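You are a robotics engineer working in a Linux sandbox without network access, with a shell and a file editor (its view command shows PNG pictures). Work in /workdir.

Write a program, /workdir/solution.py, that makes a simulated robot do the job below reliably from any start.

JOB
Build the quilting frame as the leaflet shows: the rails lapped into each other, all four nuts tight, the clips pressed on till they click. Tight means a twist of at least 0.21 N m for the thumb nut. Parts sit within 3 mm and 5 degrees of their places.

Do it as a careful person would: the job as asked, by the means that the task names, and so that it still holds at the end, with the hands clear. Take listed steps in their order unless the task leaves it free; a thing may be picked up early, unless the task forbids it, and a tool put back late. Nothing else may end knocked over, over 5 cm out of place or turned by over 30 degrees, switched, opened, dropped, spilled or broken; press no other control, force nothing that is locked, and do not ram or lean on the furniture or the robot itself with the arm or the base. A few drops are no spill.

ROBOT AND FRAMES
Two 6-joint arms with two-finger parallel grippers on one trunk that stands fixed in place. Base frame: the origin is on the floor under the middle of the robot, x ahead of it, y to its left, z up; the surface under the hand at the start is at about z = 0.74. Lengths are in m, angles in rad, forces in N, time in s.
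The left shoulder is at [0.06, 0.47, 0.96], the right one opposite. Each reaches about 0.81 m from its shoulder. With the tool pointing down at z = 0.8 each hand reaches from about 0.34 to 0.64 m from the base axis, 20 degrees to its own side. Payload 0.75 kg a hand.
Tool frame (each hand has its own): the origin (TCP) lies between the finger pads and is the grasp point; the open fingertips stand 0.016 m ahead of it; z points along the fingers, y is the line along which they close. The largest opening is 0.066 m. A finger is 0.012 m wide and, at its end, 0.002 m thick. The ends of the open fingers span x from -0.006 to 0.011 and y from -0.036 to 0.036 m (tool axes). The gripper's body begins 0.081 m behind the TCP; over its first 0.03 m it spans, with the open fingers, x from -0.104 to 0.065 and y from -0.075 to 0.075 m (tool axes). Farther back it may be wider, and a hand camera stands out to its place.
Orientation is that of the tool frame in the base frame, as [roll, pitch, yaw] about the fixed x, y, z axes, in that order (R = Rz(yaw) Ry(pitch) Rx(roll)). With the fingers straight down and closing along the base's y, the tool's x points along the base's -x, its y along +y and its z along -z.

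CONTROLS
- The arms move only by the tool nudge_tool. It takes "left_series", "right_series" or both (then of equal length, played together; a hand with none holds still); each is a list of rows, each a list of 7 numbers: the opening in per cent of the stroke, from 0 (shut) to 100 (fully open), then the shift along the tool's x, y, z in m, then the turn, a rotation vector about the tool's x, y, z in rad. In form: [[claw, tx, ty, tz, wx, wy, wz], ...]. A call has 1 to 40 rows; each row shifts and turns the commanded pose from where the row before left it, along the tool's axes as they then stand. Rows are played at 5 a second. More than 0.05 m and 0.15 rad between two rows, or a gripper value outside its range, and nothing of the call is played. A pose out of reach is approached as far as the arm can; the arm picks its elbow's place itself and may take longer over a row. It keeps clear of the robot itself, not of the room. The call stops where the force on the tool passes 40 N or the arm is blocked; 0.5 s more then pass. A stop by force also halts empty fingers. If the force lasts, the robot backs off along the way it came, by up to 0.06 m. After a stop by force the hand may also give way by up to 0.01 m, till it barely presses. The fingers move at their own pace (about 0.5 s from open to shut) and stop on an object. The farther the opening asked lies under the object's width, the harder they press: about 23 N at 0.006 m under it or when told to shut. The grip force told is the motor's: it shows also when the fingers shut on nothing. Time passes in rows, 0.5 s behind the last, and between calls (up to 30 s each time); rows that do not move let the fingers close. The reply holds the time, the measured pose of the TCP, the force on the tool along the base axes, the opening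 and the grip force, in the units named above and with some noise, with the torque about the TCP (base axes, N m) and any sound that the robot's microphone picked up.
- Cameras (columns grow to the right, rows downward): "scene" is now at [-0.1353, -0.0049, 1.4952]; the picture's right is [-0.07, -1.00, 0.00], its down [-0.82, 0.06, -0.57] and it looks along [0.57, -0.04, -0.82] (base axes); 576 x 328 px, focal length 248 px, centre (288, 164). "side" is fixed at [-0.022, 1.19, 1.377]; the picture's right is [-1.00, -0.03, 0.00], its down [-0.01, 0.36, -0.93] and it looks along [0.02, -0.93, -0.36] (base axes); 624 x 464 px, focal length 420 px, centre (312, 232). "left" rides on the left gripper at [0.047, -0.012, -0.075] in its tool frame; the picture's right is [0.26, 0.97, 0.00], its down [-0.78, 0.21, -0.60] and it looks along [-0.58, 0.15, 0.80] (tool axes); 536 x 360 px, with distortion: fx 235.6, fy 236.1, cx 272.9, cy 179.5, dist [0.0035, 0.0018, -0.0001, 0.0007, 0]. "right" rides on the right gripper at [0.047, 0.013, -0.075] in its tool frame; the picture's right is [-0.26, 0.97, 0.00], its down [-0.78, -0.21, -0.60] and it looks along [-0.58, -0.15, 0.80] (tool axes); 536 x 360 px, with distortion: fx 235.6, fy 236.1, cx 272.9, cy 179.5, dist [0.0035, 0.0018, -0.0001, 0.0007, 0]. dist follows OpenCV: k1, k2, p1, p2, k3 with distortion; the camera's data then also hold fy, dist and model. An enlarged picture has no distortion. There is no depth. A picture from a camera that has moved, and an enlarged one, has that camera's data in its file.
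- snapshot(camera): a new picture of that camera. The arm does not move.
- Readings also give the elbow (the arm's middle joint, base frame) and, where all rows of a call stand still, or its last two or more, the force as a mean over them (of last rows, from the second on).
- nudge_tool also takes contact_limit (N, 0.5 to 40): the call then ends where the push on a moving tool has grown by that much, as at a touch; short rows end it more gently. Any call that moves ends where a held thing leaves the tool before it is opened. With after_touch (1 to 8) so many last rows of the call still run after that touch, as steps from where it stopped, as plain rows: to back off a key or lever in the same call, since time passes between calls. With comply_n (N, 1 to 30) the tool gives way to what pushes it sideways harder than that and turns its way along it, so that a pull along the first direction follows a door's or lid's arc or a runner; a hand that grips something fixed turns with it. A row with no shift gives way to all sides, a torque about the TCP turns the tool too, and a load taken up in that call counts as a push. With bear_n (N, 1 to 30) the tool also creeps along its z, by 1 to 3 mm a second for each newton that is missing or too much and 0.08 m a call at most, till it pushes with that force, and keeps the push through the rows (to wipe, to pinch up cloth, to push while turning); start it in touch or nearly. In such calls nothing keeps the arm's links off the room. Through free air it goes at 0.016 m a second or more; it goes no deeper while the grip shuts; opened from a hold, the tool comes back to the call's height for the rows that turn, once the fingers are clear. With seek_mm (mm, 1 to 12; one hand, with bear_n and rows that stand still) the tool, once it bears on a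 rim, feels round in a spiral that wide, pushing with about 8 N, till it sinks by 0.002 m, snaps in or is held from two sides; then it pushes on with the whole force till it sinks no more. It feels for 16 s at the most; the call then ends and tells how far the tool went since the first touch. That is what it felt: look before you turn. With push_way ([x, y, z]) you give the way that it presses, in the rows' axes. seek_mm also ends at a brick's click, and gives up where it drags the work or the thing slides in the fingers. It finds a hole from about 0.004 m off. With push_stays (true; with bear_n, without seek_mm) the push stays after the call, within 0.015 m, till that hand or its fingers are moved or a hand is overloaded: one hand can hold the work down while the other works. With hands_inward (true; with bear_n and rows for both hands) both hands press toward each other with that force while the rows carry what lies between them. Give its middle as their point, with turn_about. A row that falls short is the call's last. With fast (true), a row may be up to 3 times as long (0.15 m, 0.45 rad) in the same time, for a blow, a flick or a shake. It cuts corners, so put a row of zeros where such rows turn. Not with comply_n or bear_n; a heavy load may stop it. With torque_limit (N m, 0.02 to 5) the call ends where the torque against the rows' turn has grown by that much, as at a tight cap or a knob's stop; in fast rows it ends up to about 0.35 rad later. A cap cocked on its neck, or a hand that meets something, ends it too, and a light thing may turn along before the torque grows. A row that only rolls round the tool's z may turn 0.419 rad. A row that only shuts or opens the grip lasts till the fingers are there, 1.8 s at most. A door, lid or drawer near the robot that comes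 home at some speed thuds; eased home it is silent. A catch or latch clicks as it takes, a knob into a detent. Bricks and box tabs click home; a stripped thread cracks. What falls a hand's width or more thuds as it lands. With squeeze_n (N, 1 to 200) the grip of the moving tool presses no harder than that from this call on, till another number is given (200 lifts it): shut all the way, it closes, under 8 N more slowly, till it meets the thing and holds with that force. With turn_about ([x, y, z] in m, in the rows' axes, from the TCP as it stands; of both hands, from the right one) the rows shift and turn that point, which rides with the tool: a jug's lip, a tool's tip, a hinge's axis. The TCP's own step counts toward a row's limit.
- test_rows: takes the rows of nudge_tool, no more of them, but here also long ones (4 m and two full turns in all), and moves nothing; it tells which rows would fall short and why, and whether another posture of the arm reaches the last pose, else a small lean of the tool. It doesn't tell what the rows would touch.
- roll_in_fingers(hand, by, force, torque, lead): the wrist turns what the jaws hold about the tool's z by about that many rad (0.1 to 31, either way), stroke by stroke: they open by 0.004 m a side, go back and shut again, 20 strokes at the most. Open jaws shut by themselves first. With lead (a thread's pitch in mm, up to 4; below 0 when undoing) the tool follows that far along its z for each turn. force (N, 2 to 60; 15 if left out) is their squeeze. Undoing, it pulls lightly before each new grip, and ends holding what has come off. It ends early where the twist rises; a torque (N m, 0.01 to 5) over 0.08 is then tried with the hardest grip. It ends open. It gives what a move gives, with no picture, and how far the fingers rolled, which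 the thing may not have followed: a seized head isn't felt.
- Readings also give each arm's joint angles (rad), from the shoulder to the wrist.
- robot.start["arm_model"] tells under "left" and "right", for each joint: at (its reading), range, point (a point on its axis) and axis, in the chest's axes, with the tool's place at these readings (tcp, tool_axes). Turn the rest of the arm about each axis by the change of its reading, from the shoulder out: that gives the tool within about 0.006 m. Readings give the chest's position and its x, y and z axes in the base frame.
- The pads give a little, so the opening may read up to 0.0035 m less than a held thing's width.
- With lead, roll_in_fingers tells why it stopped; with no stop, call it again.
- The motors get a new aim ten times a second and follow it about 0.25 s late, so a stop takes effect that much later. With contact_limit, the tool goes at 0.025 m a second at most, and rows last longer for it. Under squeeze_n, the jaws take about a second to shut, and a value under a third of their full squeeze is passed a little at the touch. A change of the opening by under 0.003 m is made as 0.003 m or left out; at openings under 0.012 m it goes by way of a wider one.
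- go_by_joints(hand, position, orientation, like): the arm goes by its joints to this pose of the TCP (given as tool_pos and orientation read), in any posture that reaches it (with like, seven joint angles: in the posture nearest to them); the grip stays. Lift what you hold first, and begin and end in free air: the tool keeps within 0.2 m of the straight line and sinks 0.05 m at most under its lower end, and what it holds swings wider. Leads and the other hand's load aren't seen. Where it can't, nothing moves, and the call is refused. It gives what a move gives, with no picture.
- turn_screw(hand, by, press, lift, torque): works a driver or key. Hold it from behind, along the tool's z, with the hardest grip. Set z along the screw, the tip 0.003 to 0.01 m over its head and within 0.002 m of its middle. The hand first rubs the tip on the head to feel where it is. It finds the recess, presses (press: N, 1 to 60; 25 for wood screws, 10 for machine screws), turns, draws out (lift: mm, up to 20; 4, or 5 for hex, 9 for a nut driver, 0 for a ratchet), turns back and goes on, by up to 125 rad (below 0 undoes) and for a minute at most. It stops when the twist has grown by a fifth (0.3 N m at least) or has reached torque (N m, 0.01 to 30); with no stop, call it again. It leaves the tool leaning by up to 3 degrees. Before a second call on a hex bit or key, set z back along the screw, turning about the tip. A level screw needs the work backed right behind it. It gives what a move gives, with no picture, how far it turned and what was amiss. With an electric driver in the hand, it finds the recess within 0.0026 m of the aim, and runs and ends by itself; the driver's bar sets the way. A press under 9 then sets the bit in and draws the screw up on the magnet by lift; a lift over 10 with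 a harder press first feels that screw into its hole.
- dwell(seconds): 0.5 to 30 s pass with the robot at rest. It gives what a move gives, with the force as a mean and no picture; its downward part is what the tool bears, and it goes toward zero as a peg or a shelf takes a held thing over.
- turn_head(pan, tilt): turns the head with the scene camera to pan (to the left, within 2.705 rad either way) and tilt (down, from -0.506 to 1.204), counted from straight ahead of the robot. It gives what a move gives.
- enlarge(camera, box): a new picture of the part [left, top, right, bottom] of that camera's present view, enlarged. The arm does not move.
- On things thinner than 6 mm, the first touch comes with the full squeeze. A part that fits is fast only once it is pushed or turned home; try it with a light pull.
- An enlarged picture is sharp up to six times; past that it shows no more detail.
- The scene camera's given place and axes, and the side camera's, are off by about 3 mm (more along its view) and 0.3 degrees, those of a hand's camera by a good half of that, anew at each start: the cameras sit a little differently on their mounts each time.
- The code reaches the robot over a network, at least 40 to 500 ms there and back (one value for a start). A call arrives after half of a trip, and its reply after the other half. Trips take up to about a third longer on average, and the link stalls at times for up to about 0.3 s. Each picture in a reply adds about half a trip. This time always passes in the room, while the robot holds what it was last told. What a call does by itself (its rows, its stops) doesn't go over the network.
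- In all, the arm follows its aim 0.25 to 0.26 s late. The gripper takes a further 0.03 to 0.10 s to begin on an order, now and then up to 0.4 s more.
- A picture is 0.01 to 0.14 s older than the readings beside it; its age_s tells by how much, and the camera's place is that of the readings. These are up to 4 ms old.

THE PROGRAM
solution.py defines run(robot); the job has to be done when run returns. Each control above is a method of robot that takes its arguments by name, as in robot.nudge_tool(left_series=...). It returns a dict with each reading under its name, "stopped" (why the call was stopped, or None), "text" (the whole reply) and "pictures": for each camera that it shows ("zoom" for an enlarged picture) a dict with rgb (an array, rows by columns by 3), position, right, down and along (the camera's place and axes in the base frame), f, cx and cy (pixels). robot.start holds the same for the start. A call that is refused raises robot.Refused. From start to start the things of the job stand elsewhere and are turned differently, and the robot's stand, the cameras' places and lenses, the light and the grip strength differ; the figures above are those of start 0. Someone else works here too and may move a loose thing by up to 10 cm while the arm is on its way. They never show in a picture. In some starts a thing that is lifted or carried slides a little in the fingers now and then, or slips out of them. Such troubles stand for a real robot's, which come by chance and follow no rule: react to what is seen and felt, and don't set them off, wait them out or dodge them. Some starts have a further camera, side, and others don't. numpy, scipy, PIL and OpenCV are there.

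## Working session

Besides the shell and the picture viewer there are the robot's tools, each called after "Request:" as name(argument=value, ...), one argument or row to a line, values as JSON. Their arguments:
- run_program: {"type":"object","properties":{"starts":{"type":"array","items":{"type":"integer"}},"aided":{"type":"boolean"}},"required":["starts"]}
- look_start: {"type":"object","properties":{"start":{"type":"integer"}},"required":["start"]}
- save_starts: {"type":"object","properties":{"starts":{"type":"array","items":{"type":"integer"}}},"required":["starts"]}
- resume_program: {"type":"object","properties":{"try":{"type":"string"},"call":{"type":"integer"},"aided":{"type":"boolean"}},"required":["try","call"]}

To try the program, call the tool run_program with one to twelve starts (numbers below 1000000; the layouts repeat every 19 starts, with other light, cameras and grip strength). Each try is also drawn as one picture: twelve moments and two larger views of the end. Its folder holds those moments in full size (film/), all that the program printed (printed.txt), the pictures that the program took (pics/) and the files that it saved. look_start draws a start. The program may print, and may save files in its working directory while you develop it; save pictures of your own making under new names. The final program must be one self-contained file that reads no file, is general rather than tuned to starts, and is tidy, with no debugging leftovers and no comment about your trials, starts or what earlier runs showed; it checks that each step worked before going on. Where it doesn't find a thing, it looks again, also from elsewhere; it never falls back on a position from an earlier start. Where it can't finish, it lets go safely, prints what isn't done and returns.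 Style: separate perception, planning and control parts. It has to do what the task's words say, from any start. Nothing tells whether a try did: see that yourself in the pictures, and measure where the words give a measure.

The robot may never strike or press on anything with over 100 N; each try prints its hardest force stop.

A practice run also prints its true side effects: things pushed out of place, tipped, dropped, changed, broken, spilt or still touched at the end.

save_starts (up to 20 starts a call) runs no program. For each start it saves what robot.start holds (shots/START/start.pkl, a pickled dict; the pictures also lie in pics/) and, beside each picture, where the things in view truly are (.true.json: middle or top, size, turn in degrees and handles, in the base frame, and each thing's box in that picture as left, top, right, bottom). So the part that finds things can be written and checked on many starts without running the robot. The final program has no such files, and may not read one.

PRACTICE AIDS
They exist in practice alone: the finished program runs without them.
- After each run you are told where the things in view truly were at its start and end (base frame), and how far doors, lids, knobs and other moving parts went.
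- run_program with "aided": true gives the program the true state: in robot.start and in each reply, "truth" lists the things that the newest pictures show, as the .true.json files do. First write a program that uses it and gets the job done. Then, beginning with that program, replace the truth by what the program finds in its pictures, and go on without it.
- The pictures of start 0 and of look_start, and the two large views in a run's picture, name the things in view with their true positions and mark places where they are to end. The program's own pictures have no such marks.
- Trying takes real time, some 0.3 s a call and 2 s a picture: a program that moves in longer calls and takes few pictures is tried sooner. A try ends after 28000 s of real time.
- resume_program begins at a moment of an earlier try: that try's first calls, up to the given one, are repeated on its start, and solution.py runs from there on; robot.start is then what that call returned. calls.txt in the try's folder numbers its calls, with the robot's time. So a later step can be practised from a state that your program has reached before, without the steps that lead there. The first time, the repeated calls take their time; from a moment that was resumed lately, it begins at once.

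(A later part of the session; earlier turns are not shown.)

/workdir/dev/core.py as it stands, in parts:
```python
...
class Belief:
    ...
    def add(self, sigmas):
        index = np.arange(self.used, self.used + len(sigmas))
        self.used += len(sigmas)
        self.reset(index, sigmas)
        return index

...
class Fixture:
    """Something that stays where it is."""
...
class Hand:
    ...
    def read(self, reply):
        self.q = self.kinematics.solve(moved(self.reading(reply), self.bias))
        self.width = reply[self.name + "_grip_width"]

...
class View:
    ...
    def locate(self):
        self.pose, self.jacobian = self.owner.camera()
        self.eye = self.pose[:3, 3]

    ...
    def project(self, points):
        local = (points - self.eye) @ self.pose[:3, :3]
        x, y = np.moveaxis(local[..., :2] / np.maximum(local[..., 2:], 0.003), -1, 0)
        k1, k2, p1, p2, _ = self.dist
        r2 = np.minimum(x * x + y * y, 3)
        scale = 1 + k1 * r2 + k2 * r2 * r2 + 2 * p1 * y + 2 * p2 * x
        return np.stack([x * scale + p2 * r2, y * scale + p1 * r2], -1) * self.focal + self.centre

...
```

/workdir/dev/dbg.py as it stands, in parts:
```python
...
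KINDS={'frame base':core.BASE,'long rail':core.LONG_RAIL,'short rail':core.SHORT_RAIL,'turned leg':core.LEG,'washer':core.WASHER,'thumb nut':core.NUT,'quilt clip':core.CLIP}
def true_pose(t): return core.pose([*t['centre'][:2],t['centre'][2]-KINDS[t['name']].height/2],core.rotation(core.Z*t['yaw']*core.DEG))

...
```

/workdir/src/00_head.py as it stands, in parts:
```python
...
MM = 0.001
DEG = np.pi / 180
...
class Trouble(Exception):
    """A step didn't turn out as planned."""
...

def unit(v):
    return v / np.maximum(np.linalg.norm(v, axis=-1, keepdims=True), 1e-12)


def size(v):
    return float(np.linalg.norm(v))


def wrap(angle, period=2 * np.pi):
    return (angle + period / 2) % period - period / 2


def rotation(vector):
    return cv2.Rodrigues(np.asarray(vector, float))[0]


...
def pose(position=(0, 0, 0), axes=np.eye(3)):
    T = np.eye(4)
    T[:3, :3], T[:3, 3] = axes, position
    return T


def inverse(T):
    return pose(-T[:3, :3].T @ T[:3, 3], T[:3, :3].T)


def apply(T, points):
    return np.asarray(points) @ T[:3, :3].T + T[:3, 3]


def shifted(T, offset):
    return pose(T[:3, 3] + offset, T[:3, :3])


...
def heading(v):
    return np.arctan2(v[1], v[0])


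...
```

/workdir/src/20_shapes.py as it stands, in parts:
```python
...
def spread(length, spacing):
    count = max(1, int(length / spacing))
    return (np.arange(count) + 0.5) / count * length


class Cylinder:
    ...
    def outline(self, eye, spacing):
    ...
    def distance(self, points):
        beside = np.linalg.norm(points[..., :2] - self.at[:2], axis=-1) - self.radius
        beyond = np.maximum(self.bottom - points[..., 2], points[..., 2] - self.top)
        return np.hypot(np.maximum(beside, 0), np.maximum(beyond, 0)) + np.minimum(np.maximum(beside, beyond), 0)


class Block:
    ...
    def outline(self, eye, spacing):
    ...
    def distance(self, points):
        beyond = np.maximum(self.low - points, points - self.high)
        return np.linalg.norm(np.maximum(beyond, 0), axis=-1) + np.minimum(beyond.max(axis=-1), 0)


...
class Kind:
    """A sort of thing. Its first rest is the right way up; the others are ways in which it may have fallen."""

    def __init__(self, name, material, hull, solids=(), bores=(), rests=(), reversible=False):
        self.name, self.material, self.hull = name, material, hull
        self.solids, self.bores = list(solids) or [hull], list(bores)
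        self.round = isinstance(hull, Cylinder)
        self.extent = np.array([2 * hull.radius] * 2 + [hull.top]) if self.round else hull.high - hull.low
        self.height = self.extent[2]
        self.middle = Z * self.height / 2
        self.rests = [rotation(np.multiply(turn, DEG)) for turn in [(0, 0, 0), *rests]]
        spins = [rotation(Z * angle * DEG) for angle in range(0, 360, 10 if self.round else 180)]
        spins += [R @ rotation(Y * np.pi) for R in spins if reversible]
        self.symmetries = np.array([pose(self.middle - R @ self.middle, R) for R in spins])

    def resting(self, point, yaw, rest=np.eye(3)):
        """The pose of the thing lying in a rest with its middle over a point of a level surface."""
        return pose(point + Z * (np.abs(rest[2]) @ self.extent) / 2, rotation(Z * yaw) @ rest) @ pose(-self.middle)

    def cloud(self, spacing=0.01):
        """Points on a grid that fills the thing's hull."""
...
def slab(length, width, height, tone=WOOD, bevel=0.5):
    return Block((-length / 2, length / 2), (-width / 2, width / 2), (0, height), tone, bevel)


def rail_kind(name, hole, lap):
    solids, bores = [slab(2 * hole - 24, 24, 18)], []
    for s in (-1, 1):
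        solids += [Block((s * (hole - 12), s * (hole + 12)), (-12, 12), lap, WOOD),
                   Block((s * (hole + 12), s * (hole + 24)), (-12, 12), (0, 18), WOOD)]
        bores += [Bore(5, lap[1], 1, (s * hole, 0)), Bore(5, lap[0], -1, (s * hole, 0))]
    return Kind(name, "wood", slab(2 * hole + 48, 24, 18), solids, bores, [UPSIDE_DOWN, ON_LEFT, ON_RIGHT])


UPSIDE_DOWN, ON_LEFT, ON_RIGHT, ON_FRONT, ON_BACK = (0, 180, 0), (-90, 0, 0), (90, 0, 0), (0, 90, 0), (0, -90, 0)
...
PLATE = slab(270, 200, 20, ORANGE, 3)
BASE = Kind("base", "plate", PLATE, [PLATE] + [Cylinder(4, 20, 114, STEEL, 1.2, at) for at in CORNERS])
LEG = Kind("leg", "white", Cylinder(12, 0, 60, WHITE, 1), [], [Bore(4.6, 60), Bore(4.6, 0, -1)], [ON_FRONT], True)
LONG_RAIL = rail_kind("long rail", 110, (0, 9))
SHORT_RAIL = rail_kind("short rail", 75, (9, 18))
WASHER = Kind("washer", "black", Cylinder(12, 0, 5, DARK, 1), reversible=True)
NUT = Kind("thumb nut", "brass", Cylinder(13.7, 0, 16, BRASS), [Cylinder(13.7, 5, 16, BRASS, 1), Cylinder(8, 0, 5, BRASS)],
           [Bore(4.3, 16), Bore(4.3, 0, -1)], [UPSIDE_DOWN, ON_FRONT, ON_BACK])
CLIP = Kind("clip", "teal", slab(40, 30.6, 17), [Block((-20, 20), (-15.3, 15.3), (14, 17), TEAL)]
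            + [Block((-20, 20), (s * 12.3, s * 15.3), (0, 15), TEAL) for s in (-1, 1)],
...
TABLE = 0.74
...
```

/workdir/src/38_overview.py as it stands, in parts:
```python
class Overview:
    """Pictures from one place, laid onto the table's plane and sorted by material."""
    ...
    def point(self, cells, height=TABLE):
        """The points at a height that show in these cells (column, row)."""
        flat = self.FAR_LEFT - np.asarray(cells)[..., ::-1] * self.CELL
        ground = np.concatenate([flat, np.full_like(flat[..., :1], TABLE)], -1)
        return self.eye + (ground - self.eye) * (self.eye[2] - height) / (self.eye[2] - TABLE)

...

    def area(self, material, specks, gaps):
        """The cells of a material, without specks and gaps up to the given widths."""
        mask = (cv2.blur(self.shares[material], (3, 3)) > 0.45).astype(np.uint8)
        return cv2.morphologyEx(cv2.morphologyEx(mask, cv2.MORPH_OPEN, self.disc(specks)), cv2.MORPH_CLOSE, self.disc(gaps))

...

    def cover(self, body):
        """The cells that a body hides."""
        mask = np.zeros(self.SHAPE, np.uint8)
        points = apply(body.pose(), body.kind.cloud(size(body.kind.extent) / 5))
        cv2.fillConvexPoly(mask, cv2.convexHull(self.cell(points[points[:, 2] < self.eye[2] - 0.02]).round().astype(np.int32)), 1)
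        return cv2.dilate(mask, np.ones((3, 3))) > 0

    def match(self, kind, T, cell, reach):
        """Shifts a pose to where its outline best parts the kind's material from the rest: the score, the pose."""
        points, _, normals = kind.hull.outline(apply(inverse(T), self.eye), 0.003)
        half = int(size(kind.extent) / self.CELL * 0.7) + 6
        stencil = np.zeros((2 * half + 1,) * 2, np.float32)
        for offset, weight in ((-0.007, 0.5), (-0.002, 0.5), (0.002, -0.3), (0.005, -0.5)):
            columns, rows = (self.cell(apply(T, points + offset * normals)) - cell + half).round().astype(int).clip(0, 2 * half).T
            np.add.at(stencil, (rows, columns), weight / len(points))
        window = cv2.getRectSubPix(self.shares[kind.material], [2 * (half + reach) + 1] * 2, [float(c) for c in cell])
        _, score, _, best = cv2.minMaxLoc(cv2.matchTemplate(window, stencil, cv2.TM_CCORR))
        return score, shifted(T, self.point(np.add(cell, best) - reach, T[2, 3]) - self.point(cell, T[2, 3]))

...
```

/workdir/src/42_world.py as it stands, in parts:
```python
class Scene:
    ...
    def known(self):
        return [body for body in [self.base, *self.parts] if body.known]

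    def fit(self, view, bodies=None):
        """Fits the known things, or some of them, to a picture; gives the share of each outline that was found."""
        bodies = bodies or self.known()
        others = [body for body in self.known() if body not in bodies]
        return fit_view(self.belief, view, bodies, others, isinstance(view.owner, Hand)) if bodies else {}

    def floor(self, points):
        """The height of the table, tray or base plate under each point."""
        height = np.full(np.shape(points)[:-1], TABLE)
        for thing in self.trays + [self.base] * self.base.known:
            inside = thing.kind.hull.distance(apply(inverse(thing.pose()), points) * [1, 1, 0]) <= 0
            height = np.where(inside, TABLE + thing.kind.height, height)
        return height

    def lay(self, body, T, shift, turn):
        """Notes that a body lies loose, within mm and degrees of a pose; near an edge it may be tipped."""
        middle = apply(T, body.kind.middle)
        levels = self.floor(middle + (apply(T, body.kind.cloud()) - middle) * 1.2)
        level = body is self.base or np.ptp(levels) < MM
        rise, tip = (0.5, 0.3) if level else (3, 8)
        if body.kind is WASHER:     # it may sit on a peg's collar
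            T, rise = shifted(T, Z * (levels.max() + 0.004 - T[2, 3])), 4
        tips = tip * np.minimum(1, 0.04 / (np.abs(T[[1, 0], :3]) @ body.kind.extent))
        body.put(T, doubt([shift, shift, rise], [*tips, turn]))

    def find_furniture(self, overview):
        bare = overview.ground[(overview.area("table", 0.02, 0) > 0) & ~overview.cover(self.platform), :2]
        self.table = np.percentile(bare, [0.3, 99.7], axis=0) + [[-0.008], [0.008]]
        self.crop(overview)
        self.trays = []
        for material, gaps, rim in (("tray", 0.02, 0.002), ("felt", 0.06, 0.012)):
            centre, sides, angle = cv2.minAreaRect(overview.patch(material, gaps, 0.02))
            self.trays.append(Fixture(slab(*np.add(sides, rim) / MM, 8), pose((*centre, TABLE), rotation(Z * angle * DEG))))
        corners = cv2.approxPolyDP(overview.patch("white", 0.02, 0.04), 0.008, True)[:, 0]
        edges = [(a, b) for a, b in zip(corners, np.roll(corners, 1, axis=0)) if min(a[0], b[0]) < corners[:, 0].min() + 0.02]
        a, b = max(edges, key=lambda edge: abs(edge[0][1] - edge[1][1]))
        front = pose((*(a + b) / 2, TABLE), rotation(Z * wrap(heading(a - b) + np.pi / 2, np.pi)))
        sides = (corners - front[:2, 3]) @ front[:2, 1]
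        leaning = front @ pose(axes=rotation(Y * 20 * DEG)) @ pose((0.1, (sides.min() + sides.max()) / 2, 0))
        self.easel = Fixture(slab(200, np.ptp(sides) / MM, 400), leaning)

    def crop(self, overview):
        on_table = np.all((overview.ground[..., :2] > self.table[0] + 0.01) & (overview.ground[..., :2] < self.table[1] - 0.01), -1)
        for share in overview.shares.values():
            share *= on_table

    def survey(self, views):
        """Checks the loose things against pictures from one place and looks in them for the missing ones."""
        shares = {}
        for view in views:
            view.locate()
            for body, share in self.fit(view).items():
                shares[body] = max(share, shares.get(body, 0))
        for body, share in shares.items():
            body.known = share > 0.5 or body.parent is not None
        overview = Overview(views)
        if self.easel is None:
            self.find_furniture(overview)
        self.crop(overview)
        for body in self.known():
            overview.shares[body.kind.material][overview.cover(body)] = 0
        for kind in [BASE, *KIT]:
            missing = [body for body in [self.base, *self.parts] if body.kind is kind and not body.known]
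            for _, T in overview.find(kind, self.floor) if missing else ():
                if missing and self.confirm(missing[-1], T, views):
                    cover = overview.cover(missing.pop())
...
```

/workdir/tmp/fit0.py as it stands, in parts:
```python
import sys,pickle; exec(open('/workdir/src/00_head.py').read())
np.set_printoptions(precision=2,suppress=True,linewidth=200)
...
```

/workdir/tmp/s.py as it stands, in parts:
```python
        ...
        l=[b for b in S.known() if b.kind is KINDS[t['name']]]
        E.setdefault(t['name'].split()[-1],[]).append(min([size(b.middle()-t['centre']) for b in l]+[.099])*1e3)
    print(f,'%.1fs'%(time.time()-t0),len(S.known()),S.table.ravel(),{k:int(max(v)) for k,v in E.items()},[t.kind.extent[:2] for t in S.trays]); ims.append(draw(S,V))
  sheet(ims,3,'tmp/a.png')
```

View /workdir/tmp/a.png

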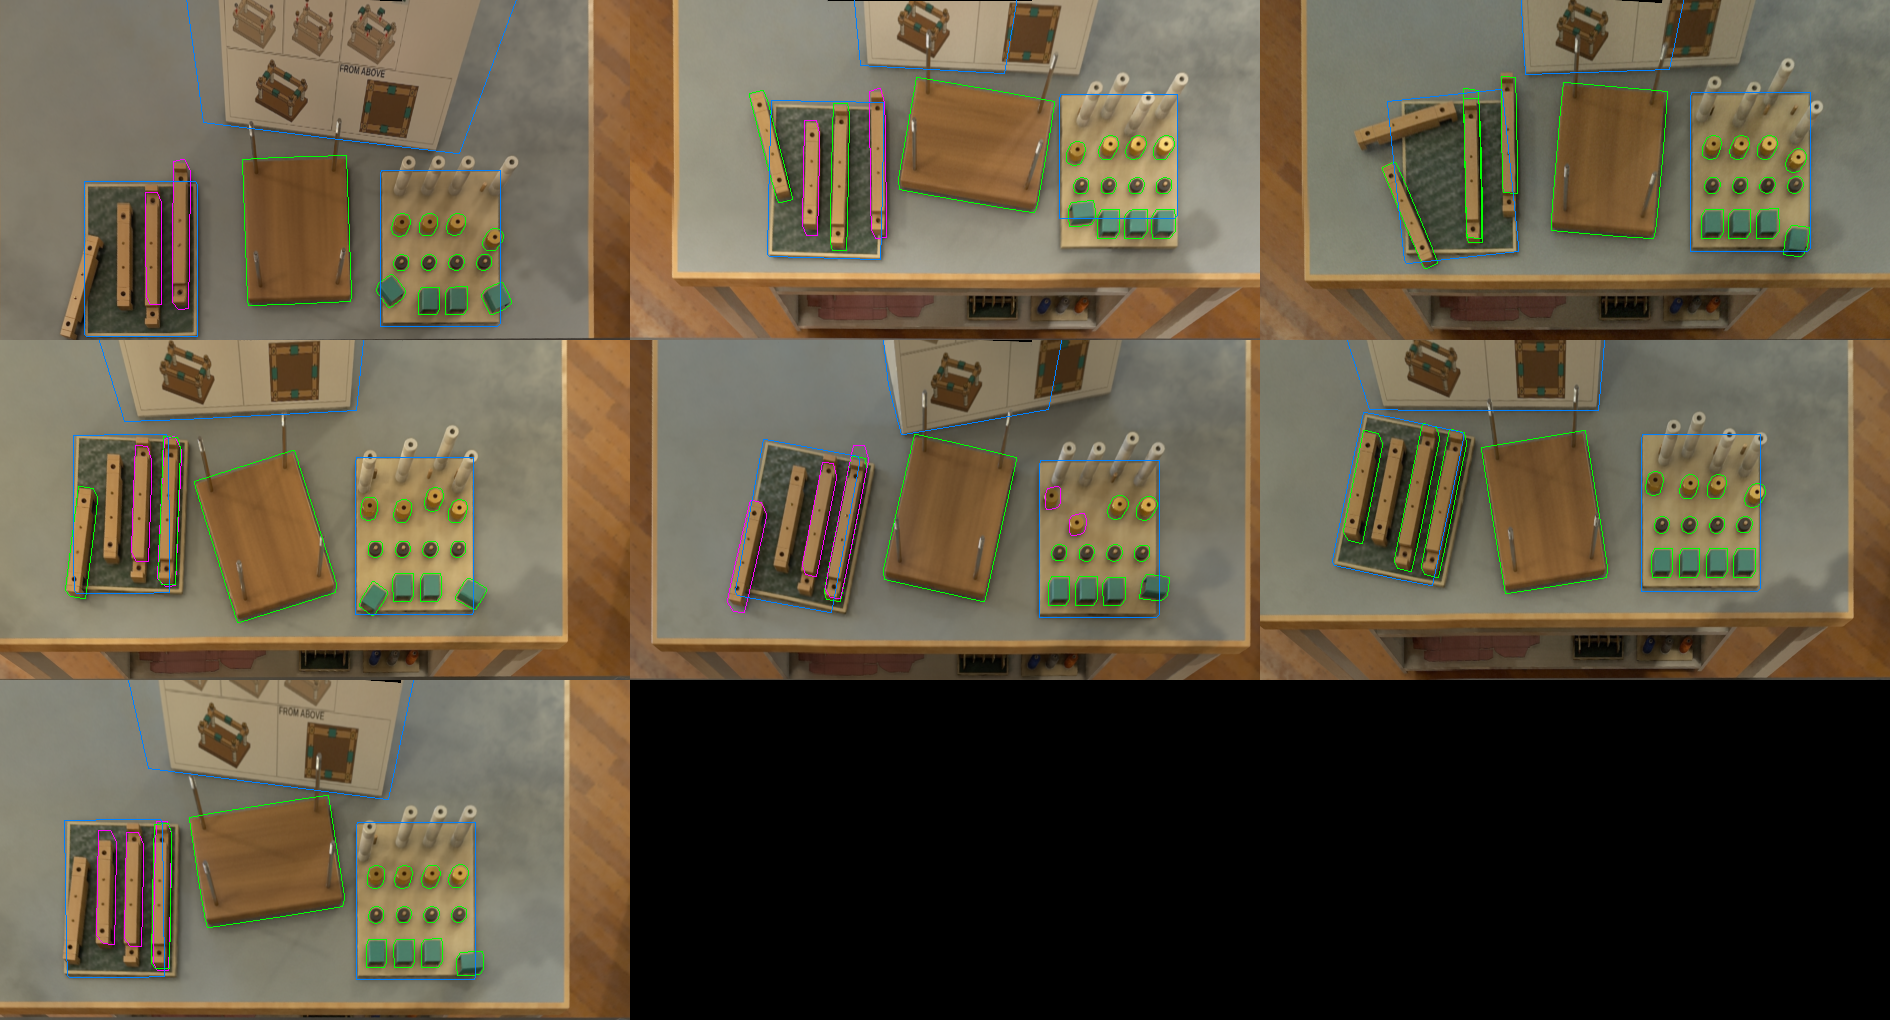

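```bash
cd /workdir && python3 - <<'E'
p='src/38_overview.py'; s=open(p).read()
s=s.replace(s[s.index('    def area('):s.index('    def cover(')],'')
s=s[:s.index('    def match(')]+'''    def erase(self, cells, materials=None):
        for material in materials or self.shares:
            self.shares[material][cells] = 0

    def match(self, kind, likeness, T, cell):
        """Shifts a pose to where its outline best parts the kind's materials from the rest: the score, the pose."""
        points, _, normals = kind.hull.outline(apply(inverse(T), self.eye), 0.003)
        weights = np.sum(np.abs(normals @ normals[::3].T) ** 8 + 1e-3, axis=1) ** -0.4
        half, reach = int(size(kind.extent) / self.CELL * 0.55) + 12, int(kind.extent.max() / 2 / self.CELL)
        stencil = np.zeros((2 * half + 1,) * 2, np.float32)
        for offset, weight in ((-0.006, 0.5), (-0.002, 0.5), (0.002, -0.3), (0.005, -0.5)):
            columns, rows = (self.cell(apply(T, points + offset * normals)) - cell + half).round().astype(int).clip(0, 2 * half).T
            np.add.at(stencil, (rows, columns), weight * weights / weights.sum())
        window = cv2.getRectSubPix(likeness, [2 * (half + reach) + 1] * 2, [float(c) for c in cell])
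        _, score, _, best = cv2.minMaxLoc(cv2.matchTemplate(window, stencil, cv2.TM_CCORR))
        return score, shifted(T, self.point(np.add(cell, best) - reach, T[2, 3]) - self.point(cell, T[2, 3]))

    def find(self, kind, floor, rests, places):
        """The places at which a thing seems to lie, the likeliest first: for each a score and a pose in every rest."""
        likeness = sum(weight * self.shares[material] for material, weight in kind.materials.items())
        density, found = cv2.GaussianBlur(likeness, (0, 0), np.sqrt(kind.extent[1] * size(kind.extent)) / 8 / self.CELL), []
        for _ in range(places):
            _, peak, _, cell = cv2.minMaxLoc(density)
            if peak < 0.2:
                break
            level, poses = floor(self.point(cell, TABLE + 0.02)), []
            for rest in rests:
                foot = self.point(cell, level + np.abs(rest[2]) @ kind.extent / 2) * [1, 1, 0] + Z * level
                yaws = [0] if kind.round and abs(rest[2, 2]) > 0.5 else spread(np.pi, min(0.2, 0.009 / kind.extent.max()))
                poses.append(max((self.match(kind, likeness, kind.resting(foot, yaw, rest), cell) for yaw in yaws), key=first))
            found.append(poses)
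            corners = cv2.convexHull(self.cell(apply(max(poses, key=first)[1], kind.cloud())).astype(np.int32))
            cv2.fillConvexPoly(density, corners, 0)
            cv2.polylines(density, [corners], True, 0, 7)
            cv2.circle(density, cell, 7, 0, -1)
        return sorted(found, key=lambda poses: -max(map(first, poses)))
'''
open(p,'w').write(s)
p='src/00_head.py'; s=open(p).read()
s=s.replace('''def unit(v):''','''def first(items):
    return items[0]


def unit(v):''',1); open(p,'w').write(s)
p='src/20_shapes.py'; s=open(p).read()
s=s.replace('name, material, hull, solids','name, materials, hull, solids').replace('self.name, self.material, self.hull = name, material, hull','self.name, self.materials, self.hull = name, materials, hull')
s=s.replace('Kind(name, "wood", slab(2 * hole + 48, 24, 18), solids, bores, [UPSIDE_DOWN, ON_LEFT, ON_RIGHT])','Kind(name, {"wood": 1, "plate": 0.8, "brass": 0.6, "tray": 0.4}, slab(2 * hole + 48, 24, 18), solids, bores,\n                [UPSIDE_DOWN, ON_LEFT, ON_RIGHT])')
s=s.replace('"base", "plate"','"base", {"plate": 1, "wood": 0.7}').replace('"leg", "white"','"leg", {"white": 1}').replace('"washer", "black"','"washer", {"black": 1}').replace('"thumb nut", "brass"','"thumb nut", {"brass": 1}').replace('"clip", "teal"','"clip", {"teal": 1}')
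s=s.replace('KIT = {','''TRAYS = [Kind("parts tray", {"tray": 1, "white": 0.5, "teal": 0.4, "brass": 0.4}, slab(300, 230, 8)),
         Kind("rail tray", {"felt": 1, "tray": 0.3, "white": 0.5, "wood": 0.4}, slab(300, 220, 8))]
EASEL_FOOT = Kind("easel", {"white": 1}, slab(425, 16, 2))
KIT = {''')
open(p,'w').write(s)
p='src/42_world.py'; s=open(p).read()
s=s[:s.index('    def find_furniture')]+'''    def find_furniture(self, overview):
        bare = ndimage.binary_opening(overview.shares["table"] > 0.5, np.ones((7, 7))) & ~overview.cover(self.platform)
        self.table = np.percentile(overview.ground[bare, :2], [0.3, 99.7], axis=0) + [[-0.008], [0.008]]
        overview.erase(~self.on_table(overview.ground, 0.01))
        for kind in [EASEL_FOOT, *TRAYS]:
            places = overview.find(kind, lambda _: TABLE, kind.rests, 2)
            if not places:
                raise Trouble(f"the {kind.name} isn't seen")
            T = places[0][0][1]
            if kind is EASEL_FOOT:
                front = pose(T[:3, 3], rotation(Z * wrap(heading(T[:3, 1]), np.pi)))
                self.easel = Fixture(slab(200, 470, 400), front @ pose(-0.01 * X, rotation(Y * 22 * DEG)) @ pose(0.1 * X))
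                overview.erase(overview.cover(self.easel))
            else:
                self.trays.append(Fixture(kind.hull, T))
                overview.erase(overview.cover(self.trays[-1]))

    def on_table(self, points, margin):
        return np.all((points[..., :2] > self.table[0] + margin) & (points[..., :2] < self.table[1] - margin), axis=-1)

    def survey(self, views):
        """Checks the loose things against pictures from one place, and looks in them for the missing ones."""
        fresh, shares = self.easel is None, {}
        if fresh:
            self.find_furniture(Overview(views))
        for view in views:
            view.locate()
            for body, share in self.fit(view).items():
                shares[body] = max(share, shares.get(body, 0))
        for body, share in shares.items():
            body.known = share > 0.5 or body.parent is not None
        self.search(views, fallen=not fresh)

    def search(self, views, fallen=True):
        overview = Overview(views)
        overview.erase(~self.on_table(overview.ground, 0.005) | overview.cover(self.easel))
        for kind in [BASE, *KIT]:
            missing = [body for body in [self.base, *self.parts] if body.kind is kind and not body.known]
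            if missing:
                for body in self.known():
                    overview.erase(overview.cover(body), ["plate"] if body is self.base else None)
                for poses in overview.find(kind, self.floor, kind.rests if fallen else kind.rests[:1], 2 * len(missing) + 4):
                    if missing and self.confirm(missing[-1], poses, views):
                        missing.pop()

    def confirm(self, body, poses, views):
        """Gives a missing body the one of these poses that the picture's edges bear out best, if any."""
        score, T = max(poses, key=first)
        middle = apply(T, body.kind.middle)
        taken = any(other.kind.hull.distance(apply(inverse(other.pose()), middle)) < MM for other in self.known())
        if taken or score < 0.25:
            return False
        view = max(views, key=lambda v: np.minimum(v.project(middle), v.shape - v.project(middle)).min())
        before, trials = (self.belief.x, self.belief.P), []
        for score, T in poses:
            self.belief.x, self.belief.P = (a.copy() for a in before)
            self.lay(body, T, 3, 6 * min(1, 0.08 / body.kind.extent[0]))
            view.locate()
            share = self.fit(view, [body]).get(body, 0)
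            trials.append((share + 0.3 * score + 0.05 * (T[2, 2] > 0.9), share, body.anchor, (self.belief.x, self.belief.P)))
        _, share, body.anchor, after = max(trials, key=first)
        body.known = share > 0.5
        self.belief.x, self.belief.P = after if body.known else before
        return body.known
'''
s=s.replace("levels.max() + 0.004 - T[2, 3])), 4","levels.max() + 0.005 - T[2, 3])), 4")
open(p,'w').write(s)
p='dev/dbg.py'; s=open(p).read()
s=s.replace("t['centre'][2]-KINDS[t['name']].height/2]","t['centre'][2]-(.057 if 'base' in t['name'] else KINDS[t['name']].height/2)]"); open(p,'w').write(s)
E
sed -i "s/size(b.middle()-t\['centre'\])/size(b.middle()-apply(true_pose(t),b.kind.middle))/; s/,\[t.kind.extent\[:2\] for t in S.trays\]//" tmp/s.py; rm tmp/a.png; python3 build.py; python3 tmp/s.py 016 2>&1 | tail -8
```

```text
runs/016_start1/log.pkl 10.5s 20 [ 0.22 -0.6   0.93  0.59] {'base': 3, 'rail': 99, 'leg': 4, 'washer': 6, 'nut': 2, 'clip': 2}
runs/016_start14/log.pkl 9.4s 20 [ 0.35 -0.69  0.93  0.49] {'base': 5, 'rail': 81, 'leg': 5, 'washer': 6, 'nut': 5, 'clip': 5}
runs/016_start15/log.pkl 9.7s 21 [ 0.35 -0.7   0.93  0.49] {'base': 3, 'rail': 99, 'leg': 16, 'washer': 9, 'nut': 4, 'clip': 3}
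runs/016_start16/log.pkl 9.9s 20 [ 0.3  -0.55  0.93  0.64] {'base': 5, 'rail': 91, 'leg': 16, 'washer': 9, 'nut': 6, 'clip': 6}
runs/016_start3/log.pkl 9.3s 21 [ 0.3  -0.65  0.92  0.53] {'base': 2, 'rail': 3, 'leg': 13, 'washer': 7, 'nut': 2, 'clip': 2}
runs/016_start4/log.pkl 9.2s 20 [ 0.35 -0.6   0.93  0.59] {'base': 2, 'rail': 55, 'leg': 4, 'washer': 8, 'nut': 4, 'clip': 4}
runs/016_start8/log.pkl 9.0s 20 [ 0.25 -0.56  0.93  0.63] {'base': 5, 'rail': 67, 'leg': 5, 'washer': 10, 'nut': 5, 'clip': 5}
```

View /workdir/tmp/a.png

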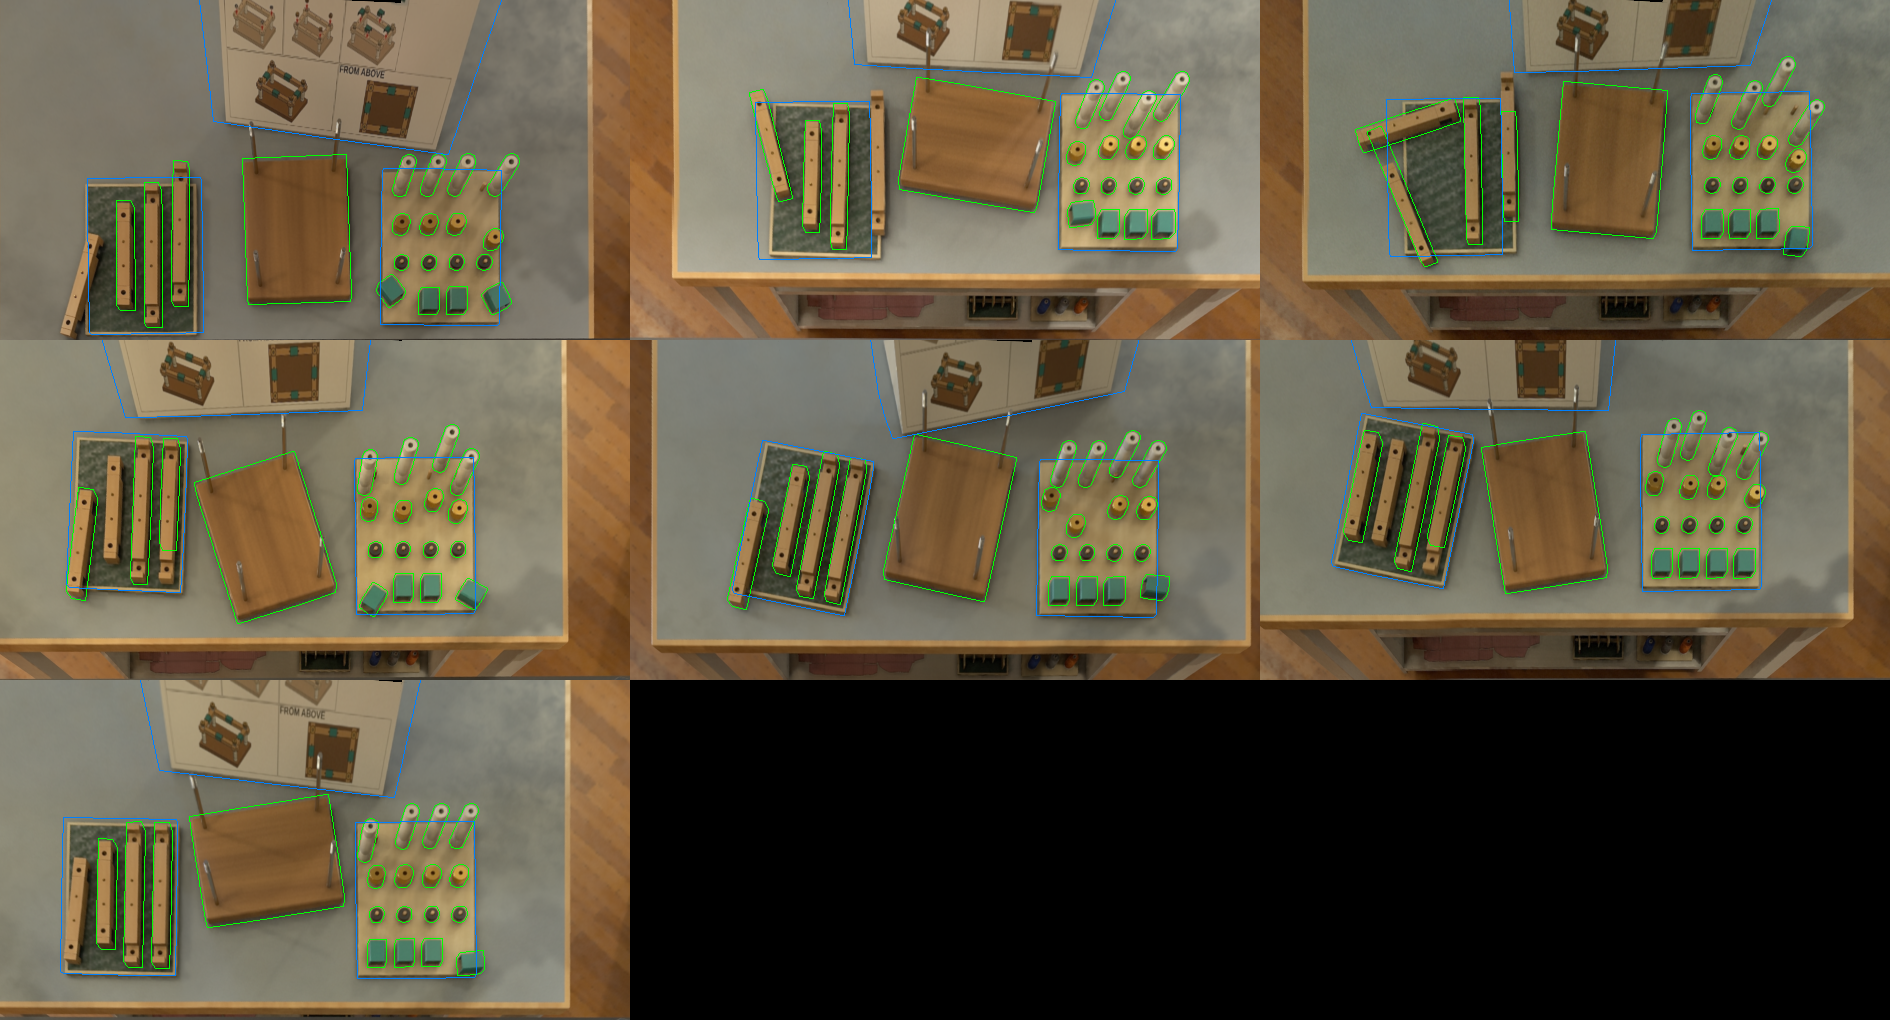

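```bash
cd /workdir && ls -la . src dev tmp tools runs && wc -l src/*
```

```text
.:
total 52
drwxr-xr-x 10 agent agent 4096 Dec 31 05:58 .
drwxr-xr-x 22 root  root  4096 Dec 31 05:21 ..
-rw-r--r--  1 agent agent  218 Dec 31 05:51 build.py
drwxr-xr-x  3 agent agent 4096 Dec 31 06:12 dev
drwxr-xr-x  2 agent agent 4096 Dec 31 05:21 pics
drwxr-xr-x 31 agent agent 4096 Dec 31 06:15 runs
drwxr-xr-x 22 agent agent 4096 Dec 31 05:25 shots
-rw-r--r--  1 agent agent  405 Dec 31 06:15 solution.py
drwxr-xr-x  2 agent agent 4096 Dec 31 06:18 src
drwxr-xr-x  3 agent agent 4096 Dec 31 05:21 start0
drwxr-xr-x  2 agent agent 4096 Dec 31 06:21 tmp
drwxr-xr-x  2 agent agent 4096 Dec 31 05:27 tools

dev:
total 84
drwxr-xr-x  3 agent agent  4096 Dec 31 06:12 .
drwxr-xr-x 10 agent agent  4096 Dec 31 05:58 ..
drwxr-xr-x  2 agent agent  4096 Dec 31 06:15 __pycache__
-rw-r--r--  1 agent agent  5070 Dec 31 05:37 base0.py
-rw-r--r--  1 agent agent 52166 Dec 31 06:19 core.py
-rw-r--r--  1 agent agent  2374 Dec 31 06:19 dbg.py
-rw-r--r--  1 agent agent  5044 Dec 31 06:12 lab.py

runs:
total 124
drwxr-xr-x 31 agent agent 4096 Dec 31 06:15 .
drwxr-xr-x 10 agent agent 4096 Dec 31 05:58 ..
drwxr-xr-x  4 agent agent 4096 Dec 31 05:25 002_start0
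drwxr-xr-x  4 agent agent 4096 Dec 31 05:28 003_start0
drwxr-xr-x  4 agent agent 4096 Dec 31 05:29 004_start0
drwxr-xr-x  4 agent agent 4096 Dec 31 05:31 005_start0
drwxr-xr-x  4 agent agent 4096 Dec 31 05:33 006_start0
drwxr-xr-x  4 agent agent 4096 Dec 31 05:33 006_start19
drwxr-xr-x  4 agent agent 4096 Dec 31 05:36 007_start0
drwxr-xr-x  4 agent agent 4096 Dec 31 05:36 007_start19
drwxr-xr-x  4 agent agent 4096 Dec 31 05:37 008_start0
drwxr-xr-x  4 agent agent 4096 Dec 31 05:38 009_start0
drwxr-xr-x  4 agent agent 4096 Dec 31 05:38 009_start19
drwxr-xr-x  4 agent agent 4096 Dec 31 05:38 009_start38
drwxr-xr-x  4 agent agent 4096 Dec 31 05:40 010_start0
drwxr-xr-x  4 agent agent 4096 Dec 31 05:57 011_start3
drwxr-xr-x  4 agent agent 4096 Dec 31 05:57 011_start4
drwxr-xr-x  4 agent agent 4096 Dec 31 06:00 012_start3
drwxr-xr-x  4 agent agent 4096 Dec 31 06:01 012_start4
drwxr-xr-x  4 agent agent 4096 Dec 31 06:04 013_start3
drwxr-xr-x  4 agent agent 4096 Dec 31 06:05 013_start4
drwxr-xr-x  4 agent agent 4096 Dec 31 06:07 014_start3
drwxr-xr-x  4 agent agent 4096 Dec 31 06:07 014_start4
drwxr-xr-x  4 agent agent 4096 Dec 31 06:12 015_start5
drwxr-xr-x  4 agent agent 4096 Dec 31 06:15 016_start1
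drwxr-xr-x  4 agent agent 4096 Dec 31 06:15 016_start14
drwxr-xr-x  4 agent agent 4096 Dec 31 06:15 016_start15
drwxr-xr-x  4 agent agent 4096 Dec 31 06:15 016_start16
drwxr-xr-x  4 agent agent 4096 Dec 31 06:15 016_start3
drwxr-xr-x  4 agent agent 4096 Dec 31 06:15 016_start4
drwxr-xr-x  4 agent agent 4096 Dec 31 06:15 016_start8

src:
total 80
drwxr-xr-x  2 agent agent  4096 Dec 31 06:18 .
drwxr-xr-x 10 agent agent  4096 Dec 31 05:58 ..
-rw-r--r--  1 agent agent  2583 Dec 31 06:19 00_head.py
-rw-r--r--  1 agent agent  2687 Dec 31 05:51 10_kin.py
-rw-r--r--  1 agent agent  9490 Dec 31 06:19 20_shapes.py
-rw-r--r--  1 agent agent  9481 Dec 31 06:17 30_belief.py
-rw-r--r--  1 agent agent 10018 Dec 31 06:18 35_fit.py
-rw-r--r--  1 agent agent  6220 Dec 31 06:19 38_overview.py
-rw-r--r--  1 agent agent  1917 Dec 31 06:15 40_scene.py
-rw-r--r--  1 agent agent  5647 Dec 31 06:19 42_world.py
-rw-r--r--  1 agent agent  4123 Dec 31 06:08 60_arm.py

tmp:
total 7176
drwxr-xr-x  2 agent agent    4096 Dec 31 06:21 .
drwxr-xr-x 10 agent agent    4096 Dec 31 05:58 ..
-rw-r--r--  1 agent agent  756007 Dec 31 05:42 006_start0.fit
-rw-r--r--  1 agent agent 1588042 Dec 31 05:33 006_start0.png
-rw-r--r--  1 agent agent  799015 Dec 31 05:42 006_start19.fit
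-rw-r--r--  1 agent agent 1617115 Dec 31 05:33 006_start19.png
-rw-r--r--  1 agent agent 1938720 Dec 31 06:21 a.png
-rw-r--r--  1 agent agent  553052 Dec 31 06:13 b.png
-rw-r--r--  1 agent agent    3093 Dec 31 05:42 ba.py
-rw-r--r--  1 agent agent    3172 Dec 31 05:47 ba2.py
-rw-r--r--  1 agent agent    1162 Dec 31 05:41 c2.py
-rw-r--r--  1 agent agent    1244 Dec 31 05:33 cal.py
-rw-r--r--  1 agent agent     765 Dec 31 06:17 cm.py
-rw-r--r--  1 agent agent    1953 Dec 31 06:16 col.py
-rw-r--r--  1 agent agent    3126 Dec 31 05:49 fing.py
-rw-r--r--  1 agent agent    5463 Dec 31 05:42 fit0.py
-rw-r--r--  1 agent agent     593 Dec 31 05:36 fr.py
-rw-r--r--  1 agent agent    1084 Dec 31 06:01 j.py
-rw-r--r--  1 agent agent     398 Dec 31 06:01 j2.py
-rw-r--r--  1 agent agent     699 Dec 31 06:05 j3.py
-rw-r--r--  1 agent agent     562 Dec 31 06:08 lay.py
-rw-r--r--  1 agent agent     460 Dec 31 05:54 m.py
-rw-r--r--  1 agent agent    1118 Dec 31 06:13 p.py
-rw-r--r--  1 agent agent    1389 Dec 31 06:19 s.py
-rw-r--r--  1 agent agent    1146 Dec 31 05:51 t1.py

tools:
total 16
drwxr-xr-x  2 agent agent 4096 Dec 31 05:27 .
drwxr-xr-x 10 agent agent 4096 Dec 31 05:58 ..
-rw-r--r--  1 agent agent  321 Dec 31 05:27 layouts.py
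-rw-r--r--  1 agent agent  629 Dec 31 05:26 mont.py
  100 src/00_head.py
   48 src/10_kin.py
  175 src/20_shapes.py
  229 src/30_belief.py
  169 src/35_fit.py
   96 src/38_overview.py
   36 src/40_scene.py
  105 src/42_world.py
   83 src/60_arm.py
 1041 total
```

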